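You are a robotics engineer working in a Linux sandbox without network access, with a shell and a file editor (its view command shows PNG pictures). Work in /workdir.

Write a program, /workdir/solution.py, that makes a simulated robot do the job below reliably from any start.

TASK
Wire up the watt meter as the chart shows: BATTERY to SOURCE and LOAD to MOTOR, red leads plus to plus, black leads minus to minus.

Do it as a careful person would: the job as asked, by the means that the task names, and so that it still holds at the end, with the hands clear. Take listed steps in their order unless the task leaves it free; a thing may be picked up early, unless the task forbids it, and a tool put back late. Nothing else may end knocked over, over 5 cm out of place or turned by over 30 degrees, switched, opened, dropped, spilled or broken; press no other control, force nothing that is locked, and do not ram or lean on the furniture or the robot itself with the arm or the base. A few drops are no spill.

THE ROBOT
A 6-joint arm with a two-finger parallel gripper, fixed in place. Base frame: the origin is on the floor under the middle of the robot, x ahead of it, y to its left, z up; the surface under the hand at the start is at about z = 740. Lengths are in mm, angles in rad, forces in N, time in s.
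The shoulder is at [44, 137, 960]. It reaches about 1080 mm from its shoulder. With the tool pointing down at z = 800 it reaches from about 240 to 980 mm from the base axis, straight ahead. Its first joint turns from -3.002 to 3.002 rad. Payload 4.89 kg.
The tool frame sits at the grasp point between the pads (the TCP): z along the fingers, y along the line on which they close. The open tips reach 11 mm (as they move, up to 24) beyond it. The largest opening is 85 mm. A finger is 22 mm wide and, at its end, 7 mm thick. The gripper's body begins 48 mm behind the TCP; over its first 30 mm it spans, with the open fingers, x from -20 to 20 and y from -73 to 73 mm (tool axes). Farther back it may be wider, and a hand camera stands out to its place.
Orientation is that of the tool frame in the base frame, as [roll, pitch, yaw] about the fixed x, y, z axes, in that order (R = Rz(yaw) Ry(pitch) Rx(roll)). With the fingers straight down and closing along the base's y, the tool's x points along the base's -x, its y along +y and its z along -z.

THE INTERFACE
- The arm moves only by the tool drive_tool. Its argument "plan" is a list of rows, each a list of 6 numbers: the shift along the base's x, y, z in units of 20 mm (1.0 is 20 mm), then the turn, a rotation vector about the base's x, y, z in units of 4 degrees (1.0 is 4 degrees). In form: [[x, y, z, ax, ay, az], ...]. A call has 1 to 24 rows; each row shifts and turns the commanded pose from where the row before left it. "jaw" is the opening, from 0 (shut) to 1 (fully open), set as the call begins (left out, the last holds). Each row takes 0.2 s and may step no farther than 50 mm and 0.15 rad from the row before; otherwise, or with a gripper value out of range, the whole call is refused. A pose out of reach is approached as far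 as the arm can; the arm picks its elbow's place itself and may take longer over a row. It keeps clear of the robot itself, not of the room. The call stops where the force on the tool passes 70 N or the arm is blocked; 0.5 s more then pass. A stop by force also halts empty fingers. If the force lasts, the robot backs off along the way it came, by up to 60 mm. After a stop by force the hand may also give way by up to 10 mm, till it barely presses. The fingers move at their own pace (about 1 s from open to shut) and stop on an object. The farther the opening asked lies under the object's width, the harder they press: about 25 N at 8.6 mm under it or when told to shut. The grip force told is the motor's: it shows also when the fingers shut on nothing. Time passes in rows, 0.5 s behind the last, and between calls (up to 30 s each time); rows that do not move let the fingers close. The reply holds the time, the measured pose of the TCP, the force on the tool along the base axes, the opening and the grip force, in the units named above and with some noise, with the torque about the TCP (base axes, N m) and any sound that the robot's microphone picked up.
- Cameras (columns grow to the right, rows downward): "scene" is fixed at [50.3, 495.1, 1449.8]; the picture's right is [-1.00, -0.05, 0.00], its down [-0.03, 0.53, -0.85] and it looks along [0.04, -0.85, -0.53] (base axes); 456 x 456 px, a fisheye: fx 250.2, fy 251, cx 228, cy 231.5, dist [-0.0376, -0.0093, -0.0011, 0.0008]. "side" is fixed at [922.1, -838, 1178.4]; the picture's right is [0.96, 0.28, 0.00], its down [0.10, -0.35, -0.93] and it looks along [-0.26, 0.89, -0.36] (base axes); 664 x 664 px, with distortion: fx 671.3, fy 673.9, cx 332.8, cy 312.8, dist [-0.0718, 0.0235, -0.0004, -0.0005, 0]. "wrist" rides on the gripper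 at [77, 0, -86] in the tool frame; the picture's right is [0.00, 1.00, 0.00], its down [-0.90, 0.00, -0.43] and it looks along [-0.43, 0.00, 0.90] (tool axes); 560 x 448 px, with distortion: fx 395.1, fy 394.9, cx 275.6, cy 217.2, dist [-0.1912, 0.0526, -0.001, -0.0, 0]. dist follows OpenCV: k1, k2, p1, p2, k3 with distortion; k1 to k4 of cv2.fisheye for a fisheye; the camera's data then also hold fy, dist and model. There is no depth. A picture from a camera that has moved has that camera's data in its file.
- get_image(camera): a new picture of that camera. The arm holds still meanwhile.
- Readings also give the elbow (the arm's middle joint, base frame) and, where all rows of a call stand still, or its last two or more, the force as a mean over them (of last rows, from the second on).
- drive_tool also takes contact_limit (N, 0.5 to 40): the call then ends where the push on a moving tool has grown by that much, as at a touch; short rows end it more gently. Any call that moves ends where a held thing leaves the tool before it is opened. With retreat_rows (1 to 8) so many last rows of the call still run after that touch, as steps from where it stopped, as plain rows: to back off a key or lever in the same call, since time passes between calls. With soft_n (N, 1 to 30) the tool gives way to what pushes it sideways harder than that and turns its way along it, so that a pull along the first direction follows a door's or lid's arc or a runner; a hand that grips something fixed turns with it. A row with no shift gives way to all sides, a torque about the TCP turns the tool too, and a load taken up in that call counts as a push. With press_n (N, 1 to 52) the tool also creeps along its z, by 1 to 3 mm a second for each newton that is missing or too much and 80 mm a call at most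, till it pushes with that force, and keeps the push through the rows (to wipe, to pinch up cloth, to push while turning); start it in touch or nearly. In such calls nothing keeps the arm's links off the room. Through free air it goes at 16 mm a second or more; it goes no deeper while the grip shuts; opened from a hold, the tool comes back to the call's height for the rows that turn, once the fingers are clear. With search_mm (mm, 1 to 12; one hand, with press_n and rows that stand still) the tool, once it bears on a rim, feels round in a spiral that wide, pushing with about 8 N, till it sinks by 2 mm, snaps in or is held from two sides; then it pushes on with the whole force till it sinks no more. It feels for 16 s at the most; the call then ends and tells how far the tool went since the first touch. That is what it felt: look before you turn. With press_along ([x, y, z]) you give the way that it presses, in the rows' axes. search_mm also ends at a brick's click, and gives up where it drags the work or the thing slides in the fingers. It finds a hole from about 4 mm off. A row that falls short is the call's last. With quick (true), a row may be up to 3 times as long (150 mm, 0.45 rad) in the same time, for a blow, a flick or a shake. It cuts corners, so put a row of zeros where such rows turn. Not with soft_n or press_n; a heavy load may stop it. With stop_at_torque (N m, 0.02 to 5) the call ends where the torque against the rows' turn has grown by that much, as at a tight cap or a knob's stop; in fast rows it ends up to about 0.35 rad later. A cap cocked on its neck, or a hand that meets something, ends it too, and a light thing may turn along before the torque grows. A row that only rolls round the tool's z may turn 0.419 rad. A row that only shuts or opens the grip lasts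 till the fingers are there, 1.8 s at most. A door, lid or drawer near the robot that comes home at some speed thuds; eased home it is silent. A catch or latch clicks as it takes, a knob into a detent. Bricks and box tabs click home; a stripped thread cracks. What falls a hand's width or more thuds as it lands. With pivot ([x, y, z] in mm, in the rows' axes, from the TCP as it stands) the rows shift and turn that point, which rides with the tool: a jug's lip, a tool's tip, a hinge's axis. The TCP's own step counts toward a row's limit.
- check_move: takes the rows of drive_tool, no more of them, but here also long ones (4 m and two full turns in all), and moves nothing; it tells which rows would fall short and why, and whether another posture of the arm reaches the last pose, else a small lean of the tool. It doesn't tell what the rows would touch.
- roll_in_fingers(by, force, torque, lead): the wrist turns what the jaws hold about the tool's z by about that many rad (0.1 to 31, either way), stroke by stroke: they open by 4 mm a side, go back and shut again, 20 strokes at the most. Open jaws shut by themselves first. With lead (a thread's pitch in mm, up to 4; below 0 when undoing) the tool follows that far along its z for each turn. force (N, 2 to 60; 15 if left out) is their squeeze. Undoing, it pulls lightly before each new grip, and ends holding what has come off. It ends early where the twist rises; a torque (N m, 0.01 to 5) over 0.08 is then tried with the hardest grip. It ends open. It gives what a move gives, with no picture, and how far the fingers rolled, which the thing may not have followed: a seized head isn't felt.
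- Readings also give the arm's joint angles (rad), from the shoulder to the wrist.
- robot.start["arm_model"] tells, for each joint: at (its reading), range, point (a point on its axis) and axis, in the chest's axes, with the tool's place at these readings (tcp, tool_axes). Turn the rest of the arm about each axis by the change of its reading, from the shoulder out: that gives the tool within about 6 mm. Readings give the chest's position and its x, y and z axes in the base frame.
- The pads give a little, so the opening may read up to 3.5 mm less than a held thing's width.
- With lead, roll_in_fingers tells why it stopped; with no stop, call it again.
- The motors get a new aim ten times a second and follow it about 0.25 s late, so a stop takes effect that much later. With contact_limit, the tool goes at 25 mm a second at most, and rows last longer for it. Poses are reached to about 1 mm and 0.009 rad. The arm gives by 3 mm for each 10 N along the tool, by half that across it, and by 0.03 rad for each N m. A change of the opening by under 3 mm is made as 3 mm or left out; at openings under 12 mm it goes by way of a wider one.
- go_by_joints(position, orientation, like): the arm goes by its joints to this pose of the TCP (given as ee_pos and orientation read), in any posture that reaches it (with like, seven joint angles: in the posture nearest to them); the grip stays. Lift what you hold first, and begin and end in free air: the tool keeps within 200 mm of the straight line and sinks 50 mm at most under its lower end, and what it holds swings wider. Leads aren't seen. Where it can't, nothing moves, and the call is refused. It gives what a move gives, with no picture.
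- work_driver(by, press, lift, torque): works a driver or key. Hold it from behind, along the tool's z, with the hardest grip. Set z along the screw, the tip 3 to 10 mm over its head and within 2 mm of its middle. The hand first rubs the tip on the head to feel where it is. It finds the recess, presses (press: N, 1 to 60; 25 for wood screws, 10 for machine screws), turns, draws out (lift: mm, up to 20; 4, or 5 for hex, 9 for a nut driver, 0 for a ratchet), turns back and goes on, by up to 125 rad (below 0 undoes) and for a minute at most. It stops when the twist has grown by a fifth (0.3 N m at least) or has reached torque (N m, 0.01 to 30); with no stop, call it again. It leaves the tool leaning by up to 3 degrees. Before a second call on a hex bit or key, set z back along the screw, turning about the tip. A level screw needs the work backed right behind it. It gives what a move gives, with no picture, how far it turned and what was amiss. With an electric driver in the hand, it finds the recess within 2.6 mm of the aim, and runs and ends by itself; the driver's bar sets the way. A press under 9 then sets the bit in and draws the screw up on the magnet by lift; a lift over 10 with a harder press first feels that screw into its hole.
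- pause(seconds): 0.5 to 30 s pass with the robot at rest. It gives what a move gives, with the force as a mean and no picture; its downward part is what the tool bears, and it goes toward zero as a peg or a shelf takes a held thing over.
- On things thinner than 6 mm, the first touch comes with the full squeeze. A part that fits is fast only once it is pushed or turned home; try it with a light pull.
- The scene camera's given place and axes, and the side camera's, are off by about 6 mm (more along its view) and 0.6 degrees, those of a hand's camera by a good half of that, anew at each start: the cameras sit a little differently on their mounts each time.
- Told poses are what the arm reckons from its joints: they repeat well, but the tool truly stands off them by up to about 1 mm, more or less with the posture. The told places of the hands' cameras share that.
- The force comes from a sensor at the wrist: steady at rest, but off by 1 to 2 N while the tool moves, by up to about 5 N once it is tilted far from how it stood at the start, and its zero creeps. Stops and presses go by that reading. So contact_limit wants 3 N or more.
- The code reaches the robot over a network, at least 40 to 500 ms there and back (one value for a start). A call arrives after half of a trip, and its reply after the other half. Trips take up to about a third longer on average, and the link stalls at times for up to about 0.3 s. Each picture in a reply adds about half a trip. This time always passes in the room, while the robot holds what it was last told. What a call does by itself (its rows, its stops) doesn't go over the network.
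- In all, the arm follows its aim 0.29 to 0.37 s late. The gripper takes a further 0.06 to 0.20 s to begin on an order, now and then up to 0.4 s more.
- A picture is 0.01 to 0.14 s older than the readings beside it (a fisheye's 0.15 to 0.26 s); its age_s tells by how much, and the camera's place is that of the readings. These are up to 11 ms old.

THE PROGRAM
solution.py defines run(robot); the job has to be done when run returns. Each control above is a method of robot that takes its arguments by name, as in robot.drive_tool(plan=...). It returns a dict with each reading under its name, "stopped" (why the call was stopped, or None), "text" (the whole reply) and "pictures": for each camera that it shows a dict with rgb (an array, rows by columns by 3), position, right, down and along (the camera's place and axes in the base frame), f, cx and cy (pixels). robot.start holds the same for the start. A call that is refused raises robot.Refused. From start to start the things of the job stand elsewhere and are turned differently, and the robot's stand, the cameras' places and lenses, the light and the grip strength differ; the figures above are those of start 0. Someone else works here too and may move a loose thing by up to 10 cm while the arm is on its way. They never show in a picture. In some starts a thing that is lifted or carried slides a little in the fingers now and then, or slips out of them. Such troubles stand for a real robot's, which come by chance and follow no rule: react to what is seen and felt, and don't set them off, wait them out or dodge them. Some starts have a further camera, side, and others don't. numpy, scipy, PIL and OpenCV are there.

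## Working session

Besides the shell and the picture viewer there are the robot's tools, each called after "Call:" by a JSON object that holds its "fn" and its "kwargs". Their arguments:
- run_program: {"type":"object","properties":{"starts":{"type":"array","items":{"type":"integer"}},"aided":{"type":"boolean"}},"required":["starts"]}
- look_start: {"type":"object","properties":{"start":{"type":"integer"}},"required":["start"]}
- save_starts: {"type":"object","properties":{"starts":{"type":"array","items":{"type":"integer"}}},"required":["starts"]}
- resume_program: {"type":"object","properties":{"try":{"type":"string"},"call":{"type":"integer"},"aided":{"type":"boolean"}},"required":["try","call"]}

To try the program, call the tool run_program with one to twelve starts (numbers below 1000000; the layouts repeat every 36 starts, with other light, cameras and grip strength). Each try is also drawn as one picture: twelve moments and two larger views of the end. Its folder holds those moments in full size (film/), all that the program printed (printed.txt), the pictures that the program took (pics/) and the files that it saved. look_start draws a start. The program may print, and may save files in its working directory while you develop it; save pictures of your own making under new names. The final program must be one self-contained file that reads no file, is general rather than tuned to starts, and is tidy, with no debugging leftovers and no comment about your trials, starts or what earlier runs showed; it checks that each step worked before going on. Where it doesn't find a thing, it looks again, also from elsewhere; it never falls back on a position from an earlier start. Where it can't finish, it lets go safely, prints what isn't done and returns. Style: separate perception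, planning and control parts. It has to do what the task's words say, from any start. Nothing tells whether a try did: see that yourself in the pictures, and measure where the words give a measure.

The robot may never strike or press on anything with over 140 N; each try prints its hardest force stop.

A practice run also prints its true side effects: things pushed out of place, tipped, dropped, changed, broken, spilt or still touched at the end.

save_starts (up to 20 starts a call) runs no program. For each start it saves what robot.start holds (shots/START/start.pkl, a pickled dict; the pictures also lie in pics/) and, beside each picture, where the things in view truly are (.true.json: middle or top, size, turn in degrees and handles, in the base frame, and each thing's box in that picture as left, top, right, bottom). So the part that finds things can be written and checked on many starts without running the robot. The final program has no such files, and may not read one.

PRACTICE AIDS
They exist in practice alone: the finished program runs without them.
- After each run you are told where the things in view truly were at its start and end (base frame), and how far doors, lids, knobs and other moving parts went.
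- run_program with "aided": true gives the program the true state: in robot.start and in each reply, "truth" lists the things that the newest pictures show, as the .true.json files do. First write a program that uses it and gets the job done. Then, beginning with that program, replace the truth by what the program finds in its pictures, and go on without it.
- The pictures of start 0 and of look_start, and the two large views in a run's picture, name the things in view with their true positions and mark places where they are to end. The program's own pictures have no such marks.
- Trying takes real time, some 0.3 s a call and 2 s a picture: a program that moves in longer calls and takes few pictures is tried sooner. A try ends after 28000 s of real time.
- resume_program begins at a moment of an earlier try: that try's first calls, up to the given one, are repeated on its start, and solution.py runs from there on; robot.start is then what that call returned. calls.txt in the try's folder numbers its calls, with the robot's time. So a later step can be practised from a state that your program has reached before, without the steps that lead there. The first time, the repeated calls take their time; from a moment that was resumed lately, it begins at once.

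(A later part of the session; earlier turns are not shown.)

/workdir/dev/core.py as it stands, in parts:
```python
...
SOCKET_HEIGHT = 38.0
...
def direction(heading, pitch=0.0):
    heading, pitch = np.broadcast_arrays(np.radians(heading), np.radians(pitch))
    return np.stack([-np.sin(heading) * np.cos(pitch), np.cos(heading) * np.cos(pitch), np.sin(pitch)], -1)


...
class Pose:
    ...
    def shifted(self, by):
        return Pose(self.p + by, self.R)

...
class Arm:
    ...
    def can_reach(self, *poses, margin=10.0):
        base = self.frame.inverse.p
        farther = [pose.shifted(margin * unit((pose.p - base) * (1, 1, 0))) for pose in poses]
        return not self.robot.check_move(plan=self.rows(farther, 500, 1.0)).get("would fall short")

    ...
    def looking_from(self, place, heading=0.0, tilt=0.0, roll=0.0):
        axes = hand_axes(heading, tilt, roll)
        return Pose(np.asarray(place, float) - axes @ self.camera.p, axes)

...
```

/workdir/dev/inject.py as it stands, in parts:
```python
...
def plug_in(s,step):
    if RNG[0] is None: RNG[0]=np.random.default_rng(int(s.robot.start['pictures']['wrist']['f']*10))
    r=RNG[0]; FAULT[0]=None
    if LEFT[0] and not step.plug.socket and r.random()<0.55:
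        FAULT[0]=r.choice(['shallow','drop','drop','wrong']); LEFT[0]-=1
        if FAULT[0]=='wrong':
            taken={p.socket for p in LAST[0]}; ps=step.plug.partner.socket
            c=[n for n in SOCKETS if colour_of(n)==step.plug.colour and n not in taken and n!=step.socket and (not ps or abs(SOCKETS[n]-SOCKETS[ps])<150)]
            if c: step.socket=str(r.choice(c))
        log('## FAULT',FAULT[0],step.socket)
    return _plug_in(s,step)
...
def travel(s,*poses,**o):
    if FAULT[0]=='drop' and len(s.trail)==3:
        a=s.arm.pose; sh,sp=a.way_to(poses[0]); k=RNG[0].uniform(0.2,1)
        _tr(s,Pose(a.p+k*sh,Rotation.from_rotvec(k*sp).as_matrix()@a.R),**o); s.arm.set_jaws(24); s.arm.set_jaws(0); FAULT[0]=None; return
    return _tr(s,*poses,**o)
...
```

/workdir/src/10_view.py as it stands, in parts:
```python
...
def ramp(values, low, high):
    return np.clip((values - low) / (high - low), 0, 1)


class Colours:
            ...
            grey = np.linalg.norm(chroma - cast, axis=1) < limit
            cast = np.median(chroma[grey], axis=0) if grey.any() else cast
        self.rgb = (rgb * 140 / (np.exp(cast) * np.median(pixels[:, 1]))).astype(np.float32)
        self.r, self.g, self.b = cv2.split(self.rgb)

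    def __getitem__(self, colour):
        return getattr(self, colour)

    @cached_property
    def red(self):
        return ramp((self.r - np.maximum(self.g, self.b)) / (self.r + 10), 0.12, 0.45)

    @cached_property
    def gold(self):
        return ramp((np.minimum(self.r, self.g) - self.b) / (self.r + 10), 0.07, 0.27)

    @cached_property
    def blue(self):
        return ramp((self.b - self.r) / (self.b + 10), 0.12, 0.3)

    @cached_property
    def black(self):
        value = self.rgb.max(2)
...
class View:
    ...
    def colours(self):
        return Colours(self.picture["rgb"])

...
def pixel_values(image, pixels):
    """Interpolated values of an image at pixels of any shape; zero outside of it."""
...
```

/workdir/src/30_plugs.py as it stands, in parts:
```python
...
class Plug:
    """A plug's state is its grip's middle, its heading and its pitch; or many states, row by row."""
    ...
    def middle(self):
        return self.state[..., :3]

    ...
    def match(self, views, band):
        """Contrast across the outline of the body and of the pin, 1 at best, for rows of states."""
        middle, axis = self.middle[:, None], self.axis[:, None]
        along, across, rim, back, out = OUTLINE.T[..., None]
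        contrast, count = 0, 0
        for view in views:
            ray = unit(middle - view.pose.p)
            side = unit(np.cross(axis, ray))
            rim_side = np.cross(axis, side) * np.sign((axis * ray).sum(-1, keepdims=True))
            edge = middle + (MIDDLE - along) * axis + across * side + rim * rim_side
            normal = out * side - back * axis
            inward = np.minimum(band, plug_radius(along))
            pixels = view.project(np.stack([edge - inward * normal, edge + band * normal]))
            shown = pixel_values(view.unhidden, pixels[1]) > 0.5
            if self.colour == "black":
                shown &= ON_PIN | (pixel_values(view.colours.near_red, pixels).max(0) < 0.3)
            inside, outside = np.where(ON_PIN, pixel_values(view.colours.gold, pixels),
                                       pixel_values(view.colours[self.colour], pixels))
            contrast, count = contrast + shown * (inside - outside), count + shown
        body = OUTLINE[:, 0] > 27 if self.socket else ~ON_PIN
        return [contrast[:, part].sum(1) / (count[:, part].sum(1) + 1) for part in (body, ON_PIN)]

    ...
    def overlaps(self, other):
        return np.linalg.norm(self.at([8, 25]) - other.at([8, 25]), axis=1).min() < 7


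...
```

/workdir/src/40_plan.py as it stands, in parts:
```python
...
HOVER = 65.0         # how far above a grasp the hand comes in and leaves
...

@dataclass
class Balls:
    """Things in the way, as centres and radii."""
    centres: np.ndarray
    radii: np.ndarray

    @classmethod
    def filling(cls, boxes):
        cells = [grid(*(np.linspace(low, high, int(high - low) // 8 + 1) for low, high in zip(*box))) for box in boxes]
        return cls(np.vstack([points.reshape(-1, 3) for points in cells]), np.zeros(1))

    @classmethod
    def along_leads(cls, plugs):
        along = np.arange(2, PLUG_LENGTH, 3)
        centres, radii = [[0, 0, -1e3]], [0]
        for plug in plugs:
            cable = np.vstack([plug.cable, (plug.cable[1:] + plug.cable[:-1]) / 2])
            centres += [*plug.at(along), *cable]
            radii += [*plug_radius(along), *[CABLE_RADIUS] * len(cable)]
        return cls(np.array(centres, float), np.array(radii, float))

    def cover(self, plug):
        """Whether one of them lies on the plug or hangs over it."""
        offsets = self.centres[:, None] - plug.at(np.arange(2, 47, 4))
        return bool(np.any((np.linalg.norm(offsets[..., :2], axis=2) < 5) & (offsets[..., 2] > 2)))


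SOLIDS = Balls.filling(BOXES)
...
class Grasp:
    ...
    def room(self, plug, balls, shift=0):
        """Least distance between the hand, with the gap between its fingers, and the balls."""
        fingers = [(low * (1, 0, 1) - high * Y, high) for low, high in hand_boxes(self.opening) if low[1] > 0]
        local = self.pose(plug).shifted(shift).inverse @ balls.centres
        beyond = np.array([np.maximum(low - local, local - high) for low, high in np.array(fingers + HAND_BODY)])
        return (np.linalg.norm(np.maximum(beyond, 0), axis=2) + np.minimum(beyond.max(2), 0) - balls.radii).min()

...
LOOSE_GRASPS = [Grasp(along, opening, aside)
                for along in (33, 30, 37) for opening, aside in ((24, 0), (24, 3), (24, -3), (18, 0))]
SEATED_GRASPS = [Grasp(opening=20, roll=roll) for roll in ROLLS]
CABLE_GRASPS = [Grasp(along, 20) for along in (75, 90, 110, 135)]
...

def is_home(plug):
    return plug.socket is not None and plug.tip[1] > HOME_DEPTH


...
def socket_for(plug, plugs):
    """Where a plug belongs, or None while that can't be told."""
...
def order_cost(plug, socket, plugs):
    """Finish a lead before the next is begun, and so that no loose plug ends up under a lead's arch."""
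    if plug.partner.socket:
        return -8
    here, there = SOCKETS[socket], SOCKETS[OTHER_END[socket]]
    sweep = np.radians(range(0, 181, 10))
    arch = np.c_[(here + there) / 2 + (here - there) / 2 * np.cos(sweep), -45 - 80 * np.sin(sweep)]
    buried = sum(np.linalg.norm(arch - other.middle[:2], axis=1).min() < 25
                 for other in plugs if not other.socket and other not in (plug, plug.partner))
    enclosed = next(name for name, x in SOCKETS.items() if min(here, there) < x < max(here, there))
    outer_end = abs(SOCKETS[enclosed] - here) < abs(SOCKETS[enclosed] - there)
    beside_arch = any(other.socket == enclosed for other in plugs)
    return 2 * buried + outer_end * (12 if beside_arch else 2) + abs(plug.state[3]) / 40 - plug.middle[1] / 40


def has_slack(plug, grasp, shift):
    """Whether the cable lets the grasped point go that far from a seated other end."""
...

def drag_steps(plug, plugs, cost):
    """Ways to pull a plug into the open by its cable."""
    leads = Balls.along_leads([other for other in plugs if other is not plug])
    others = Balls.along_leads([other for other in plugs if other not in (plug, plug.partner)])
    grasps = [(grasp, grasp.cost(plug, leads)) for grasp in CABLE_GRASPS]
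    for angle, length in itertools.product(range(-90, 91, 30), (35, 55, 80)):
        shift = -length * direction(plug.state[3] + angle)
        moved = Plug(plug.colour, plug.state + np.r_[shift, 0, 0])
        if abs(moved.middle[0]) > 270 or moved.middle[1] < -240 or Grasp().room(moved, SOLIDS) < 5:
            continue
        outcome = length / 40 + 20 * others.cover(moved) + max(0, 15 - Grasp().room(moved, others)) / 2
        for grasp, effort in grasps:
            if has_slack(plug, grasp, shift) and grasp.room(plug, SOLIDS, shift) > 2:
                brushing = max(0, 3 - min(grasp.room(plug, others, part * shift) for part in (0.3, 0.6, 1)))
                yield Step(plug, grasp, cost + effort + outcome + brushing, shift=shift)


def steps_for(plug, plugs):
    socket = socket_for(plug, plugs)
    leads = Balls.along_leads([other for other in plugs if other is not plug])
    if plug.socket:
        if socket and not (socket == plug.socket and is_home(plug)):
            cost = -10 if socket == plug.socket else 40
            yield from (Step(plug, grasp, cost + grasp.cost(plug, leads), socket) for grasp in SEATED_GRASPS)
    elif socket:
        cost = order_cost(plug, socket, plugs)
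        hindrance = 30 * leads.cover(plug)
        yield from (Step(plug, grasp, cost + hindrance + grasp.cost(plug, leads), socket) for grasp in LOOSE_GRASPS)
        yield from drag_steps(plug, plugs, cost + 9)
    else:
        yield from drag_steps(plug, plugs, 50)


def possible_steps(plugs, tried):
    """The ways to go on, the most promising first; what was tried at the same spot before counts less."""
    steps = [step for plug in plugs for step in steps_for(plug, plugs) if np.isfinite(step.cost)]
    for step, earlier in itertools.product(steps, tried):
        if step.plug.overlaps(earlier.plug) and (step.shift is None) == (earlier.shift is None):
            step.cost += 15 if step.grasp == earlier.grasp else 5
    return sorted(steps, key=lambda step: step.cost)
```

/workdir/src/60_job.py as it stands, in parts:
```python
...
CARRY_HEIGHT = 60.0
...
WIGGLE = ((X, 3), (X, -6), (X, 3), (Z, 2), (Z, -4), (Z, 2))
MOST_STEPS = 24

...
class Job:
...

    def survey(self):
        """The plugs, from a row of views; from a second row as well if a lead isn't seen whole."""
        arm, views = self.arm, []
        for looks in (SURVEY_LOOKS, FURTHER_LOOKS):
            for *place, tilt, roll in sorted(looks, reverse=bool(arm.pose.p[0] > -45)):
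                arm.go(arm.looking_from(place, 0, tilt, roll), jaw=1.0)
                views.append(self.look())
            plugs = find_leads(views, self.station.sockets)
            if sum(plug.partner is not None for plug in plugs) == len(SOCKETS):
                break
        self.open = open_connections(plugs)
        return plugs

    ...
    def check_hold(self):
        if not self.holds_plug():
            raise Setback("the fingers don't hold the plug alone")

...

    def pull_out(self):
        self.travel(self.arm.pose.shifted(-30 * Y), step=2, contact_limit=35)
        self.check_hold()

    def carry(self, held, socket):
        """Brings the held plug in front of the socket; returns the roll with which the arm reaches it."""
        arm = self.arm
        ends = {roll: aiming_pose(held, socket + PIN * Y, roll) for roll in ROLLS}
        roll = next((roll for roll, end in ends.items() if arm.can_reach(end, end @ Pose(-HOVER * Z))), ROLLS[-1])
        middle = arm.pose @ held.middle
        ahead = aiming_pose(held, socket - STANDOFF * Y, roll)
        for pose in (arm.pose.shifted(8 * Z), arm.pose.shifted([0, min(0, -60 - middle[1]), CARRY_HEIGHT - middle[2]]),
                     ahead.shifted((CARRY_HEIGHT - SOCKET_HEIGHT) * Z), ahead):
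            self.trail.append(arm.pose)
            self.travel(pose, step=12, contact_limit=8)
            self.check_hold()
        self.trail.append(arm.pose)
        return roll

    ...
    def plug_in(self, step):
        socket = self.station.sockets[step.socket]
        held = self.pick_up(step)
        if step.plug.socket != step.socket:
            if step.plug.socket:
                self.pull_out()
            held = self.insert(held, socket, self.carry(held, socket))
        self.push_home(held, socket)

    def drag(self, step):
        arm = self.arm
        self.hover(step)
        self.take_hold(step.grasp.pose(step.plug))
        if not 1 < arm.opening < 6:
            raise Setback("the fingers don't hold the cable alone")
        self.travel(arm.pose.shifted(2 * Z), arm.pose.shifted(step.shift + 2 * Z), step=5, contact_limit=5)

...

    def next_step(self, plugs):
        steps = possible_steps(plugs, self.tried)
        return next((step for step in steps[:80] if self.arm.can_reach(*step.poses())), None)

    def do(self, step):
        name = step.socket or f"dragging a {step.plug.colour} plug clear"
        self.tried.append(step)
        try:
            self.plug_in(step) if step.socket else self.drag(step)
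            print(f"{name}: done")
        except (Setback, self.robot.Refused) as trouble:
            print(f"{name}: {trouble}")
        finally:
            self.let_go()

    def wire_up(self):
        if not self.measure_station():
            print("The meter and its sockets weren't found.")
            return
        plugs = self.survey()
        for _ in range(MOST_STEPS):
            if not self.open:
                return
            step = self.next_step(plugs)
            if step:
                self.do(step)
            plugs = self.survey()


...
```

```bash
cd /workdir && python3 - <<'E'
def sub(f,a,b):
    s=open(f).read(); assert s.count(a)==1,(f,a,s.count(a)); open(f,'w').write(s.replace(a,b))
sub('src/10_view.py','''    @cached_property
    def near_red(self):''','''    @cached_property
    def even_red(self):
        """Puts a red thing's edge in the same place whether the ground is dark or light."""
        return ramp(self.r - np.maximum(self.g, self.b), 10, 110)

    @cached_property
    def near_red(self):''')
sub('src/30_plugs.py','''        contrast, count = 0, 0
        for view in views:''','''        shade = "even_red" if self.socket and self.colour == "red" else self.colour
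        contrast, count = 0, 0
        for view in views:''')
sub('src/30_plugs.py','''pixel_values(view.colours[self.colour], pixels))''','''pixel_values(view.colours[shade], pixels))''')
s=open('src/40_plan.py').read()
i=s.index('@dataclass\nclass Step:'); j=s.index('def is_home')
s=s[:i]+'''@dataclass
class Step:
    """Grasps a lead and draws it by shift; then takes its plug to the socket, if one is given."""
    plug: Plug
    grasp: Grasp
    shift: np.ndarray
    socket: str
    cost: float

    def poses(self):
        """Above the grasp, the grasp itself, and where the drawing ends."""
        pose = self.grasp.pose(self.plug)
        return pose @ Pose(-HOVER * Z), pose, pose.shifted(self.shift)

    def likeness(self, other):
        """How much of a repetition this step would be after the other."""
        if self.socket != other.socket or not self.plug.overlaps(other.plug):
            return 0
        return 1 + (self.grasp == other.grasp) + (np.linalg.norm(self.shift - other.shift) < 30)


'''+s[j:]
i=s.index('def drag_steps')
s=s[:i]+'''def drag_steps(plug, plugs, cost):
    """Ways to pull a plug into the open by its cable."""
    leads = Balls.along_leads([other for other in plugs if other is not plug])
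    others = Balls.along_leads([other for other in plugs if other not in (plug, plug.partner)])
    efforts = {grasp: grasp.cost(plug, leads) for grasp in CABLE_GRASPS}
    for angle, length in itertools.product(range(-90, 91, 30), (35, 55, 80, 110)):
        shift = -length * direction(plug.state[3] + angle)
        moved = Plug(plug.colour, plug.state + np.r_[shift, 0, 0])
        if abs(moved.middle[0]) > 260 or moved.middle[1] < -220 or Grasp().room(moved, SOLIDS) < 5:
            continue
        outcome = length / 40 + 4 * others.cover(moved) + 0.8 * max(0, 15 - Grasp().room(moved, others))
        if plug.partner and plug.partner.socket:    # a sharply bent cable springs back
            outcome += max(0, 80 - abs(moved.middle[0] - plug.partner.middle[0])) / 4
        for grasp, effort in efforts.items():
            if has_slack(plug, grasp, shift) and grasp.room(plug, SOLIDS, shift) > 2:
                brushing = max(0, 3 - min(grasp.room(plug, others, part * shift) for part in (0.3, 0.6, 1)))
                yield Step(plug, grasp, shift, None, cost + effort + outcome + brushing)


def steps_for(plug, plugs):
    socket = socket_for(plug, plugs)
    leads = Balls.along_leads([other for other in plugs if other is not plug])
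    if plug.socket:
        if socket and not (socket == plug.socket and is_home(plug)):
            shift, cost = (0 * Y, -10) if socket == plug.socket else (-30 * Y, 40)
            yield from (Step(plug, grasp, shift, socket, cost + grasp.cost(plug, leads)) for grasp in SEATED_GRASPS)
    elif socket:
        cost, covered = order_cost(plug, socket, plugs), leads.cover(plug)
        shift = 3 * Z - 25 * covered * direction(plug.state[3])
        for grasp in LOOSE_GRASPS:
            trouble = covered * (4 + max(0, 3 - grasp.room(plug, leads, shift)))
            yield Step(plug, grasp, shift, socket, cost + trouble + grasp.cost(plug, leads))
        yield from drag_steps(plug, plugs, cost + 9)
    else:
        yield from drag_steps(plug, plugs, 50)


def possible_steps(plugs, tried):
    """The ways to go on, the most promising first; what was tried before counts less."""
    steps = [step for plug in plugs for step in steps_for(plug, plugs)]
    for step in steps:
        step.cost += 5 * sum(step.likeness(earlier) for earlier in tried)
    return sorted((step for step in steps if step.cost < 100), key=lambda step: step.cost)


'''
s=s.replace('(12 if beside_arch else 2)','(25 if beside_arch else 2)')
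open('src/40_plan.py','w').write(s)
sub('src/60_job.py','MOST_STEPS = 24','MOST_STEPS = 32')
sub('src/60_job.py','''    def survey(self):''','''    def survey(self, aside):''')
sub('src/60_job.py','''arm.looking_from(place, 0, tilt, roll)''','''arm.looking_from(place + aside * X, 0, tilt, roll)''')
sub('src/60_job.py','''    def pull_out(self):
        self.travel(self.arm.pose.shifted(-30 * Y), step=2, contact_limit=35)
        self.check_hold()

    def carry(self, held, socket):''','''    def carry_to(self, pose):
        self.trail.append(self.arm.pose)
        self.travel(pose, step=12, contact_limit=8)
        self.check_hold()

    def pull_out(self, shift):
        self.travel(self.arm.pose.shifted(shift), step=2, contact_limit=35)
        self.check_hold()

    def carry(self, held, socket):''')
sub('src/60_job.py','''        for pose in (arm.pose.shifted(8 * Z), arm.pose.shifted([0, min(0, -60 - middle[1]), CARRY_HEIGHT - middle[2]]),
                     ahead.shifted((CARRY_HEIGHT - SOCKET_HEIGHT) * Z), ahead):
            self.trail.append(arm.pose)
            self.travel(pose, step=12, contact_limit=8)
            self.check_hold()
''','''        self.carry_to(arm.pose.shifted([0, min(0, -60 - middle[1]), CARRY_HEIGHT - middle[2]]))
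        self.carry_to(ahead.shifted((CARRY_HEIGHT - SOCKET_HEIGHT) * Z))
        self.carry_to(ahead)
''')
sub('src/60_job.py','''            if step.plug.socket:
                self.pull_out()
''','''            if step.plug.socket:
                self.pull_out(step.shift)
            else:
                self.carry_to(self.arm.pose.shifted(step.shift))
''')
s=open('src/60_job.py').read()
i=s.index('    def next_step'); j=s.index('    def do(')
s=s[:i]+'''    def next_step(self):
        """Looks, if need be from several places, until a step is found or the job is seen to be done."""
        for aside in (0, 45, -45):
            plugs = self.survey(aside)
            if not self.open:
                return None
            for step in possible_steps(plugs, self.tried):
                if self.arm.can_reach(*step.poses()):
                    return step
        return None

'''+s[j:]
i=s.index('        plugs = self.survey()\n        for _ in'); j=s.index('\n\ndef run')
s=s[:i]+'''        while (step := self.next_step()) and len(self.tried) < MOST_STEPS:
            self.do(step)
'''+s[j:]
s=s.replace('''            self.plug_in(step) if step.socket else self.drag(step)
''','''            if step.socket:
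                self.plug_in(step)
            else:
                self.drag(step)
''')
open('src/60_job.py','w').write(s)
sub('dev/inject.py',"int(s.robot.start['pictures']['wrist']['f']*10)","int(s.robot.start['pictures']['wrist']['rgb'].sum())")
sub('dev/inject.py',"['shallow','drop','drop','wrong']","['shallow','drop','drop','wrong','wrong']")
E
dev/build.sh dev/hook.py dev/inject.py; grep -c . runs/016_start23/log.txt; grep SURVEY runs/016_start23/log.txt | grep -v "8 plugs.*unpaired 0" | cut -c1-60;  python3 dev/t17.py -260 265 runs/016_start18/s05.pkl runs/016_start23/s$(grep SURVEY runs/016_start23/log.txt | grep -v "8 plugs.*unpaired 0" | awk '{printf "%02d",$2}').pkl
```

```text
274
SURVEY 11 call 283 cpu 1.7 7 plugs; seated [('B+', 15.0, 0.9
tart18/s05 7 [('M+', 16.0, 19.0), ('B-', 15.0, 17.3), ('S-', 16.3, 18.1)]
tart23/s11 7 [('B+', 16.2, 19.0), ('S+', 15.3, 18.2), ('M+', 16.3, 18.8), ('B-', 16.0, 19.0), ('L-', 15.7, 18.2), ('M-', 15.2, 18.1)]
```

View /workdir/view/a.png

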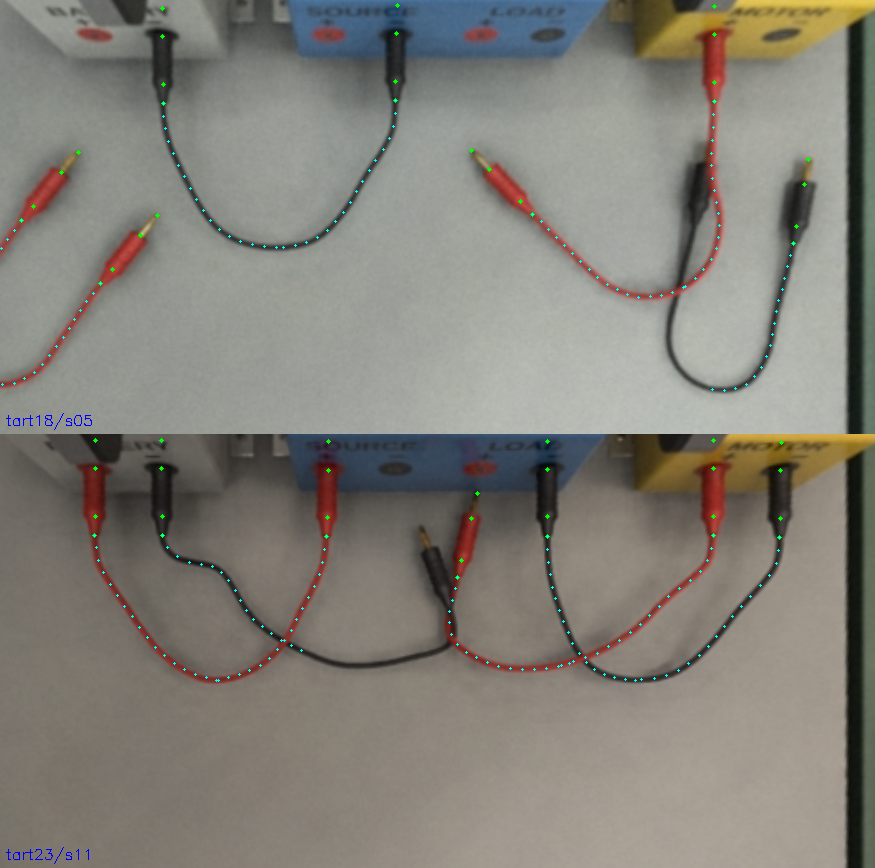

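```bash
cd /workdir; ls; wc -l src/*.py; cat src/00_head.py src/10_view.py src/20_station.py
```

```text
__pycache__
dev
pics
runs
shots
solution.py
src
src_v1
start0
view
  120 src/00_head.py
  118 src/10_view.py
  117 src/20_station.py
  141 src/30_plugs.py
   69 src/35_cables.py
  213 src/40_plan.py
   79 src/50_arm.py
  259 src/60_job.py
 1116 total
"""Wire up the watt meter: BATTERY to SOURCE and LOAD to MOTOR, red on plus, black on minus.

The program finds the three boxes, measures their sockets with the hand camera (calibrating that
camera on the way) and then repeats: look at the leads, choose a plug and its socket, pick the plug
up, push it home.  It ends when a fresh look shows every lead between its two sockets.

Lengths are in mm, forces in N, angles in degrees.  The bench frame has its origin on the bench top
under the middle of the meter's front; x runs to the right along the row of boxes, y into the
sockets, z up.  A heading is an angle about z, counted from y towards -x.
"""
import itertools
from dataclasses import dataclass, field
from functools import cached_property

import cv2
import numpy as np
from scipy.optimize import least_squares
from scipy.spatial.transform import Rotation

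# ======================================================================================
# The things of the job
# ======================================================================================

X, Y, Z = np.eye(3)
BENCH_HEIGHT = 740.0

SOCKETS = {"BATTERY +": -194, "BATTERY -": -156, "SOURCE +": -62, "SOURCE -": -24,
           "LOAD +": 24, "LOAD -": 62, "MOTOR +": 156, "MOTOR -": 194}    # x of each socket
SOCKET_HEIGHT = 38.0
SOCKET_RADIUS = 9.5
CHART = [("BATTERY +", "SOURCE +"), ("BATTERY -", "SOURCE -"),
         ("LOAD +", "MOTOR +"), ("LOAD -", "MOTOR -")]                     # left end, right end

METER_HEIGHT = 80.0
BOXES = [((-223, 0, 0), (-127, 70, 90)), ((-81, 0, 0), (81, 70, METER_HEIGHT)),
         ((127, 0, 0), (223, 70, 76)), ((156, 15, 76), (194, 53, 125))]    # opposite corners

PIN, MIDDLE, PLUG_LENGTH = 16.0, 31.0, 54.0      # from the pin's tip: grip's front, its middle, the tail
PLUG_RADIUS, CABLE_RADIUS = 6.0, 2.0
PLUG_PROFILE = [(0, 1.5), (3, 2), (PIN - 0.1, 2), (PIN, 6), (43, 6), (46.5, 3.7), (PLUG_LENGTH, 2.6)]
CABLE_LENGTH = 228.0
COLOURS = ("red", "black")


def colour_of(socket):
    return "red" if socket.endswith("+") else "black"


# ======================================================================================
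# Geometry
# ======================================================================================

def unit(v):
    return v / np.linalg.norm(v, axis=-1, keepdims=True)


def turn(axis, degrees):
    return Rotation.from_rotvec(np.radians(degrees) * np.asarray(axis, float)).as_matrix()


def direction(heading, pitch=0.0):
    heading, pitch = np.broadcast_arrays(np.radians(heading), np.radians(pitch))
    return np.stack([-np.sin(heading) * np.cos(pitch), np.cos(heading) * np.cos(pitch), np.sin(pitch)], -1)


def angles_of(axis):
    """Heading and pitch of a unit vector."""
    return np.degrees([np.arctan2(-axis[0], axis[1]), np.arcsin(axis[2])])


def corners(box):
    return grid(*zip(*box)).reshape(-1, 3)


def grid(*ranges):
    """All combinations of the given values, with the coordinates in the last axis."""
    return np.stack(np.meshgrid(*ranges, indexing="ij"), -1).astype(float)


@dataclass
class Pose:
    p: np.ndarray = field(default_factory=lambda: np.zeros(3))
    R: np.ndarray = field(default_factory=lambda: np.eye(3))

    def __matmul__(self, other):
        if isinstance(other, Pose):
            return Pose(self.p + self.R @ other.p, self.R @ other.R)
        return np.asarray(other, float) @ self.R.T + self.p

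    @property
    def inverse(self):
        return Pose(-self.p @ self.R, self.R.T)

    def shifted(self, by):
        return Pose(self.p + by, self.R)

    def way_to(self, other):
        """The shift and the rotation vector (rad) that lead from this pose to the other."""
        return other.p - self.p, Rotation.from_matrix(other.R @ self.R.T).as_rotvec()


def hand_axes(heading=0.0, tilt=0.0, roll=0.0):
    """Fingers down, camera behind them; tilt swings the finger tips ahead, roll to the right."""
    return turn(Z, heading) @ turn(Y, -roll) @ turn(X, tilt) @ np.array([-Y, -X, -Z]).T


def finger_length(opening):
    """How far the finger tips reach beyond the TCP."""
    return np.sqrt(57.0 ** 2 - (opening / 2 - 5.5) ** 2) - 32.7


def hand_boxes(opening):
    """The two fingers, from tip to knuckle, as boxes in the tool frame."""
    inner, tip = opening / 2, finger_length(opening)
    finger = [((-11, inner, tip - 18), (11, inner + 7, tip)),
              ((-11, inner, tip - 38), (11, inner + 12, tip - 18)),
              ((-18, inner, tip - 56), (18, inner + 22, tip - 42))]
    return [np.sort(np.multiply(box, (1, side, 1)), axis=0) for side in (-1, 1) for box in finger]


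# ======================================================================================
# Perception: pictures
# ======================================================================================

def ramp(values, low, high):
    return np.clip((values - low) / (high - low), 0, 1)


class Colours:
    """Colour maps of one picture, freed of its colour cast."""

    def __init__(self, rgb):
        rgb = cv2.GaussianBlur(np.asarray(rgb, np.float32), (0, 0), 0.6)
        pixels = rgb[::4, ::4].reshape(-1, 3) + 4
        pixels = pixels[pixels.sum(1) > 0.45 * np.percentile(pixels.sum(1), 90)]
        chroma, cast = np.log(pixels / pixels[:, 1:2]), np.zeros(3)
        for limit in (0.4, 0.2, 0.1):
            grey = np.linalg.norm(chroma - cast, axis=1) < limit
            cast = np.median(chroma[grey], axis=0) if grey.any() else cast
        self.rgb = (rgb * 140 / (np.exp(cast) * np.median(pixels[:, 1]))).astype(np.float32)
        self.r, self.g, self.b = cv2.split(self.rgb)

    def __getitem__(self, colour):
        return getattr(self, colour)

    @cached_property
    def red(self):
        return ramp((self.r - np.maximum(self.g, self.b)) / (self.r + 10), 0.12, 0.45)

    @cached_property
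    def gold(self):
        return ramp((np.minimum(self.r, self.g) - self.b) / (self.r + 10), 0.07, 0.27)

    @cached_property
    def blue(self):
        return ramp((self.b - self.r) / (self.b + 10), 0.12, 0.3)

    @cached_property
    def black(self):
        value = self.rgb.max(2)
        surround = cv2.morphologyEx(cv2.blur(value, (3, 3)), cv2.MORPH_CLOSE, np.ones((45, 45), np.uint8))
        return ramp(value / (cv2.blur(surround, (15, 15)) + 1), 0.85, 0.25) * (1 - self.red)

    @cached_property
    def even_red(self):
        """Puts a red thing's edge in the same place whether the ground is dark or light."""
        return ramp(self.r - np.maximum(self.g, self.b), 10, 110)

    @cached_property
    def near_red(self):
        return cv2.dilate(ramp(self.red, 0.6, 0.9), np.ones((3, 3), np.uint8))

    @cached_property
    def strokes(self):
        """Thin lines, for each colour of lead."""
        return {colour: ramp(self[colour] - cv2.GaussianBlur(self[colour], (0, 0), 4), 0.05, 0.6)
                for colour in COLOURS}


class View:
    """A picture with its camera's place in a chosen frame; mount corrects that place."""

    def __init__(self, picture, frame=Pose(), mount=np.zeros(6)):
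        self.picture, self.frame = picture, frame
        axes = np.array([picture["right"], picture["down"], picture["along"]], float).T
        told = Pose(np.array(picture["position"], float), Rotation.from_matrix(axes).as_matrix())
        self.pose = frame.inverse @ told @ Pose(mount[:3], Rotation.from_rotvec(mount[3:]).as_matrix())
        self.focal = np.array([picture["f"], picture.get("fy", picture["f"])], float)
        self.centre = np.array([picture["cx"], picture["cy"]], float)
        self.dist = np.pad(np.array(picture.get("dist", []), float), (0, 5))
        self.size = np.array(np.shape(picture["rgb"])[1::-1])

    @cached_property
    def colours(self):
        return Colours(self.picture["rgb"])

    def project(self, points):
        x, y, z = np.moveaxis(self.pose.inverse @ points, -1, 0)
        k = self.dist
        if self.picture.get("model") == "fisheye":
            radius = np.hypot(x, y) + 1e-9
            angle = np.arctan2(radius, z)
            scale = angle * np.polyval([k[3], k[2], k[1], k[0], 1], angle ** 2) / radius
            flat = np.stack([x * scale, y * scale], -1)
        else:
            x, y = x / np.maximum(z, 1), y / np.maximum(z, 1)
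            rr = x * x + y * y
            scale = np.polyval([k[4], k[1], k[0], 1], np.minimum(rr, 2))
            flat = np.stack([x * scale + 2 * k[2] * x * y + k[3] * (rr + 2 * x * x),
                             y * scale + 2 * k[3] * x * y + k[2] * (rr + 2 * y * y)], -1)
        return np.where((z > 1)[..., None], flat * self.focal + self.centre, -1e3)

    @cached_property
    def unhidden(self):
        mask = np.zeros(self.size[::-1], np.float32)
        mask[3:-3, 3:-3] = 1
        for box in self.picture.get("fingers", []):
            outline = cv2.convexHull(self.project(self.frame.inverse @ box).round().astype(np.int32))
            cv2.fillConvexPoly(mask, outline, 0)
            cv2.polylines(mask, [outline], True, 0, 4)
        return mask

    def shows(self, points):
        return self.sample(self.unhidden, points) > 0.5

    def sample(self, image, points):
        return pixel_values(image, self.project(points))


def pixel_values(image, pixels):
    """Interpolated values of an image at pixels of any shape; zero outside of it."""
    count, width = pixels.size // 2, 512
    flat = np.zeros((-(-max(count, 1) // width) * width, 2), np.float32)
    flat[:count] = np.clip(pixels.reshape(-1, 2), -1e4, 1e4)
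    values = cv2.remap(image, flat.reshape(-1, width, 2), None, cv2.INTER_LINEAR)
    return values.reshape(len(flat), -1)[:count].reshape(pixels.shape[:-1] + image.shape[2:])


# ======================================================================================
# Perception: the boxes and their sockets
# ======================================================================================

def placed(points, places):
    """Points of the bench frame in the base frame, for each of the places (x, y, heading)."""
    angle = np.radians(places[..., 2:3])
    cos, sin = np.cos(angle), np.sin(angle)
    x = places[..., 0:1] + cos * points[:, 0] - sin * points[:, 1]
    y = places[..., 1:2] + sin * points[:, 0] + cos * points[:, 1]
    return np.stack([x, y, np.broadcast_to(BENCH_HEIGHT + points[:, 2], x.shape)], -1)


def bench_frame(place, height=BENCH_HEIGHT):
    return Pose(np.array([place[0], place[1], height]), turn(Z, place[2]))


def find_meter(view):
    """Place (x, y, heading) of a blue box with a label on its top and a yellow box to its right."""
    top = [METER_HEIGHT]
    rim = np.vstack([grid([-75, 75], [10, 25, 45, 60], top).reshape(-1, 3),
                     grid(range(-60, 61, 20), [2], top).reshape(-1, 3)])
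    label = grid(range(-56, 57, 16), [20, 36, 52], top).reshape(-1, 3)
    motor = grid([137, 148, 202, 213], [8, 24, 40], top).reshape(-1, 3)
    blue, gold = view.colours.blue, view.colours.gold

    def best(places):
        places = places.reshape(-1, 3)
        outline = view.sample(blue, placed(rim, places)).mean(1) - view.sample(blue, placed(label, places)).mean(1)
        score = outline * view.sample(gold, placed(motor, places)).mean(1)
        return places[score.argmax()], score.max()

    spots = grid(range(-1100, 1101, 8), range(-1100, 1101, 8), [BENCH_HEIGHT + METER_HEIGHT]).reshape(-1, 3)
    spots = spots[(view.sample(blue, spots) > 0.5) & (np.hypot(spots[:, 0], spots[:, 1]) > 350)]
    if not len(spots):
        return None
    places = spots[:, None] * [1, 1, 0] + np.arange(0, 360, 6)[:, None] * Z
    places = places[view.sample(gold, placed(motor[::4], places)).max(-1) > 0.5]
    if not len(places):
        return None
    place, score = best(best(places)[0] + grid(range(-12, 13, 3), range(-12, 13, 3), range(-5, 6)))
    return place if score > 0.5 else None


def find_socket_row(view, place):
    """The place near the given one at which the four plus sockets fall on red discs."""
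    angles = np.radians(range(0, 360, 45))
    ring = np.outer(np.cos(angles), X) + np.outer(np.sin(angles), Z)
    centres = [x * X + SOCKET_HEIGHT * Z for name, x in SOCKETS.items() if colour_of(name) == "red"]
    points = np.vstack([centre + radius * ring for centre in centres for radius in (6.5, 13)])
    score = 0
    for reach, step in ((40, 4), (4, 1)):
        shifts = np.arange(-reach, reach + 1, step)
        places = (place + grid(shifts, shifts, shifts / 5)).reshape(-1, 3)
        red = view.sample(view.colours.red, placed(points, places)).reshape(len(places), 4, 2, -1).mean(-1)
        contrast = red[..., 0] - red[..., 1]
        index = contrast.mean(1).argmax()
        place, score = places[index], contrast[index].min()
    return place if score > 0.3 else None


def find_disc(view, centre, spokes=range(0, 360, 6), reach=3.5):
    """Centre of a socket's disc on the boxes' front, from its edge along the given spokes."""
    angles = np.radians(spokes)
    outward = np.outer(np.cos(angles), X) + np.outer(np.sin(angles), Z)
    design = np.c_[outward[:, 0], outward[:, 2], np.ones(len(angles))]
    for span in (reach, 1.5):
        radii = SOCKET_RADIUS + np.arange(-span - 0.5, span + 0.55, 0.1)
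        points = centre + outward[:, None] * radii[:, None]
        if not view.shows(points).all():
            return None
        profile = view.sample(view.colours.rgb, points)
        rise = (profile[:, 10:] - profile[:, :-10]) @ unit(np.median(profile[:, -1] - profile[:, 0], axis=0) + 1e-6)
        edge = radii[5:-5][rise.argmax(1)] - SOCKET_RADIUS
        fit = least_squares(lambda v: np.r_[design @ v - edge, v[2]], np.zeros(3), loss="cauchy", f_scale=0.25)
        centre = centre + fit.x[0] * X + fit.x[1] * Z
    agree = (np.abs(fit.fun[:-1]) < 0.5) & (rise.max(1) > 5)
    return centre if agree.mean() > 0.75 and abs(fit.x[2]) < 0.8 else None


class Station:
    """The bench frame, the sockets in it and the hand camera's mount, fitted to all sightings."""

    def __init__(self, place):
        self.values = np.r_[place, BENCH_HEIGHT, np.zeros(6), np.zeros(3 * len(SOCKETS))]
        self.sightings = []
        self.frame, self.mount, self.sockets = self.unpack(self.values)

    @staticmethod
    def unpack(values):
        offsets = values[10:].reshape(-1, 3)
        sockets = {name: x * X + SOCKET_HEIGHT * Z + offset for (name, x), offset in zip(SOCKETS.items(), offsets)}
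        return bench_frame(values[:3], values[3]), values[4:10], sockets

    def view(self, picture):
        return View(picture, self.frame, self.mount)

    def add(self, picture):
        view = self.view(picture)
        discs = {name: find_disc(view, centre) for name, centre in self.sockets.items()}
        pixels = {name: view.project(disc) for name, disc in discs.items() if disc is not None}
        if pixels:
            self.sightings.append((picture, pixels))
            self.values = least_squares(self.misfit, self.values, loss="soft_l1", f_scale=2, x_scale="jac").x
            self.frame, self.mount, self.sockets = self.unpack(self.values)

    def misfit(self, values):
        frame, mount, sockets = self.unpack(values)
        errors = [View(picture, frame, mount).project([sockets[name] for name in pixels]) - list(pixels.values())
                  for picture, pixels in self.sightings]
        return np.r_[np.vstack(errors).ravel() / 0.7, (values[3] - BENCH_HEIGHT) / 0.3,
                     mount[:3] / 3, mount[3:] / 0.008, values[10:] / 0.3]

    def is_measured(self):
        return all(sum(name in pixels for _, pixels in self.sightings) >= 2 for name in SOCKETS)
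```

```bash
cd /workdir; cat src/30_plugs.py src/35_cables.py
```

```text
# ======================================================================================
# Perception: plugs
# ======================================================================================

def plug_radius(along):
    return np.interp(along, *zip(*PLUG_PROFILE))


def outline_marks():
    """Marks on a plug's outline: distance from the tip, to the side, towards the rim; outward normal."""
    marks = [(0.3, 0, 0, -1, 0)] * 2
    for side in (-1, 1):
        marks += [(along, side * plug_radius(along), 0, 0, side)
                  for along in (3, 5, 7, 9, 19, 24, 29, 34, 39, 42, 49, 53)]
        marks += [(along, side * plug_radius(along), 0, 0.55, side * 0.84) for along in (43.8, 44.8, 45.8)]
        marks += [(PIN, side * 4, 3.8, -1, 0)] * 2
    return np.array(marks, float)


OUTLINE = outline_marks()
ON_PIN = OUTLINE[:, 0] < PIN


@dataclass(eq=False)
class Plug:
    """A plug's state is its grip's middle, its heading and its pitch; or many states, row by row."""
    colour: str
    state: np.ndarray
    socket: str = None
    cable: np.ndarray = None      # points along its half of the cable
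    partner: "Plug" = None

    @classmethod
    def pointing(cls, colour, tip, axis, socket=None):
        return cls(colour, np.r_[tip - MIDDLE * axis, angles_of(axis)], socket)

    @property
    def middle(self):
        return self.state[..., :3]

    @property
    def axis(self):
        return direction(self.state[..., 3], self.state[..., 4])

    @property
    def tip(self):
        return self.at(0)

    def at(self, along):
        return self.middle + np.multiply.outer(MIDDLE - np.asarray(along), self.axis)

    def place_at(self, along):
        """Point, heading and pitch of the lead this far from the pin's tip, on the plug or on its cable."""
        if along <= PLUG_LENGTH:
            return self.at(along), *self.state[3:]
        index = round((along - PLUG_LENGTH) / (CABLE_LENGTH / 2) * (len(self.cable) - 1))
        heading, _ = angles_of(unit(self.cable[index - 1] - self.cable[index + 1]))
        return np.r_[self.cable[index, :2], max(PLUG_RADIUS, self.cable[index, 2] - 10)], heading, 0.0

    def seen_from(self, pose):
        """The same plug in the frame of this pose."""
        return Plug.pointing(self.colour, pose.inverse @ self.tip, self.axis @ pose.R)

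    def varied(self, changes):
        """Shifted to the side, ahead and up, then turned in heading and pitch."""
        shifts = changes[:, :3] @ turn(Z, self.state[3]).T
        return Plug(self.colour, self.state + np.c_[shifts, changes[:, 3:]], self.socket)

    def match(self, views, band):
        """Contrast across the outline of the body and of the pin, 1 at best, for rows of states."""
        middle, axis = self.middle[:, None], self.axis[:, None]
        along, across, rim, back, out = OUTLINE.T[..., None]
        shade = "even_red" if self.socket and self.colour == "red" else self.colour
        contrast, count = 0, 0
        for view in views:
            ray = unit(middle - view.pose.p)
            side = unit(np.cross(axis, ray))
            rim_side = np.cross(axis, side) * np.sign((axis * ray).sum(-1, keepdims=True))
            edge = middle + (MIDDLE - along) * axis + across * side + rim * rim_side
            normal = out * side - back * axis
            inward = np.minimum(band, plug_radius(along))
            pixels = view.project(np.stack([edge - inward * normal, edge + band * normal]))
            shown = pixel_values(view.unhidden, pixels[1]) > 0.5
            if self.colour == "black":
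                shown &= ON_PIN | (pixel_values(view.colours.near_red, pixels).max(0) < 0.3)
            inside, outside = np.where(ON_PIN, pixel_values(view.colours.gold, pixels),
                                       pixel_values(view.colours[shade], pixels))
            contrast, count = contrast + shown * (inside - outside), count + shown
        body = OUTLINE[:, 0] > 27 if self.socket else ~ON_PIN
        return [contrast[:, part].sum(1) / (count[:, part].sum(1) + 1) for part in (body, ON_PIN)]

    def quality(self, views):
        return np.ravel(Plug(self.colour, self.state[None], self.socket).match(views, 2.0))

    def fitted(self, views, leeway=(15, 15, 15, 40, 30), sizes=(3, 3, 2, 2, 1, 1, 1, 0.5, 0.5, 0.25, 0.25)):
        """The state near this one that fits the views best; leeway weighs each kind of change."""
        steps = grid(*[(0, -1, 1)] * 5).reshape(-1, 5) * (1, 1, 1, 2.5, 2.5)
        change = np.zeros(5)
        for size in sizes:
            changes = change + size * steps
            body, pin = self.varied(changes).match(views, max(size, 1.0))
            reluctance = 0.03 * ((changes / leeway) ** 2).sum(1)
            change = changes[np.argmax(body + (0 if self.socket else 0.6 * pin) - reluctance)]
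        return Plug(self.colour, self.varied(change[None]).state[0], self.socket)

    def overlaps(self, other):
        return np.linalg.norm(self.at([8, 25]) - other.at([8, 25]), axis=1).min() < 7


def plug_guesses(view, colour):
    """Plugs that seem to lie on the bench in this view: a thick stroke with gold at its end."""
    spots = grid(range(-420, 420, 3), range(-400, -5, 3), [PLUG_RADIUS]).reshape(-1, 3)
    thick = cv2.erode(view.colours[colour], cv2.getStructuringElement(cv2.MORPH_ELLIPSE, (7, 7)))
    spots = spots[view.sample(thick, spots) > 0.5]
    states = np.c_[spots, np.zeros((len(spots), 2))][:, None] + np.arange(-180, 180, 8)[:, None] * np.eye(5)[3]
    states = states[view.sample(view.colours.gold, Plug(colour, states).at(7)) > 0.3]
    body, pin = Plug(colour, states).match([view], 2.5)
    score, guesses = np.minimum(body, 2.5 * pin) + body + pin, []
    for index in np.argsort(-score)[:np.sum((body > 0.3) & (pin > 0.1))]:
        guess = Plug(colour, states[index])
        if not any(guess.overlaps(other) for other in guesses):
            guesses.append(guess)
    return guesses


def find_loose_plugs(views, colour):
    """The plugs of this colour that lie about, the clearest first."""
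    found = []
    for guess in itertools.chain.from_iterable(plug_guesses(view, colour) for view in views):
        if not any(guess.overlaps(plug) for _, plug in found):
            plug = guess.fitted(views)
            body, pin = plug.quality(views)
            if body > 0.25 and pin > 0.15 and body + pin / 2 > 0.55 and plug.tip[1] < 2:
                found.append((body + pin, plug))
    plugs = []
    for _, plug in sorted(found, key=lambda entry: -entry[0]):
        if not any(plug.overlaps(other) for other in plugs):
            plugs.append(plug)
    return plugs


# ======================================================================================
# Perception: cables
# ======================================================================================

def stroke_at(views, colour, points):
    """How clearly the views that show the points have a thin line there."""
    total, count = 0.05, 0.25
    for view in views:
        pixels = view.project(points)
        shown = pixel_values(view.unhidden, pixels)
        total, count = total + shown * pixel_values(view.colours.strokes[colour], pixels), count + shown
    return total / count


def trace_cable(views, plug, steps=16, beam=150):
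    """The half of the cable that leaves this plug, by a beam search for a smooth line in space."""
    bends = grid(range(-32, 33, 4), range(-14, 15, 7)).reshape(-1, 2)
    step = CABLE_LENGTH / 2 / steps
    paths, angles, scores = plug.at([PLUG_LENGTH])[None], angles_of(-plug.axis)[None], np.zeros(1)
    for _ in range(steps):
        parent = np.repeat(np.arange(len(paths)), len(bends))
        bend = np.tile(bends, (len(paths), 1))
        start, angles = paths[parent, -1], angles[parent] + bend
        end = start + step * direction(*angles.T)
        angles[end[:, 2] < CABLE_RADIUS, 1] = 0
        end[:, 2] = np.maximum(end[:, 2], CABLE_RADIUS)
        scores = (scores[parent] + stroke_at(views, plug.colour, np.stack([(start + end) / 2, end])).mean(0)
                  - ((bend / (45, 40)) ** 2).sum(1) - end[:, 2] / 400)
        order = np.argsort(-scores)[:8 * beam]
        cells = np.c_[end[order] / (1.5, 1.5, 3), angles[order, 0] / 10].round()
        keep = order[np.sort(np.unique(cells, axis=0, return_index=True)[1])[:beam]]
        paths, angles, scores = np.hstack([paths[parent[keep]], end[keep, None]]), angles[keep], scores[keep]
    return paths[0]


def pair_up(plugs):
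    """Makes partners of those plugs of one colour whose half cables meet."""
    def gap(pair):
        one, other = (plug.cable for plug in pair)
        return np.linalg.norm(one[-1] - other[-1]) + 15 * (1 + unit(one[-1] - one[-3]) @ unit(other[-1] - other[-3]))

    pairs = sorted(itertools.combinations(plugs, 2), key=gap)
    if pairs and gap(pairs[0]) < 45:
        rest = [pair for pair in pairs if not set(pair) & set(pairs[0])]
        for one, other in pairs[:1] + rest[:1]:
            one.partner, other.partner = other, one


def find_seated_plug(views, name, socket):
    """The plug that sticks in this socket, if there is one."""
    guess = Plug.pointing(colour_of(name), socket + (PIN - 2) * Y, Y, name)
    plug = guess.fitted(views, leeway=(1, 40, 1, 4, 4))
    return plug if plug.quality(views)[0] > 0.35 else None


def find_leads(views, sockets):
    """All plugs in view, seated or loose, each with its half cable and its partner."""
    everything = []
    for colour in COLOURS:
        plugs = [find_seated_plug(views, name, sockets[name]) for name in SOCKETS if colour_of(name) == colour]
        plugs = [plug for plug in plugs if plug] + find_loose_plugs(views, colour)
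        for plug in plugs:
            plug.cable = trace_cable(views, plug)
        plugs = [plug for plug in plugs if plug.socket or stroke_at(views, colour, plug.cable).mean() > 0.35][:4]
        pair_up(plugs)
        everything += plugs
    return everything
```

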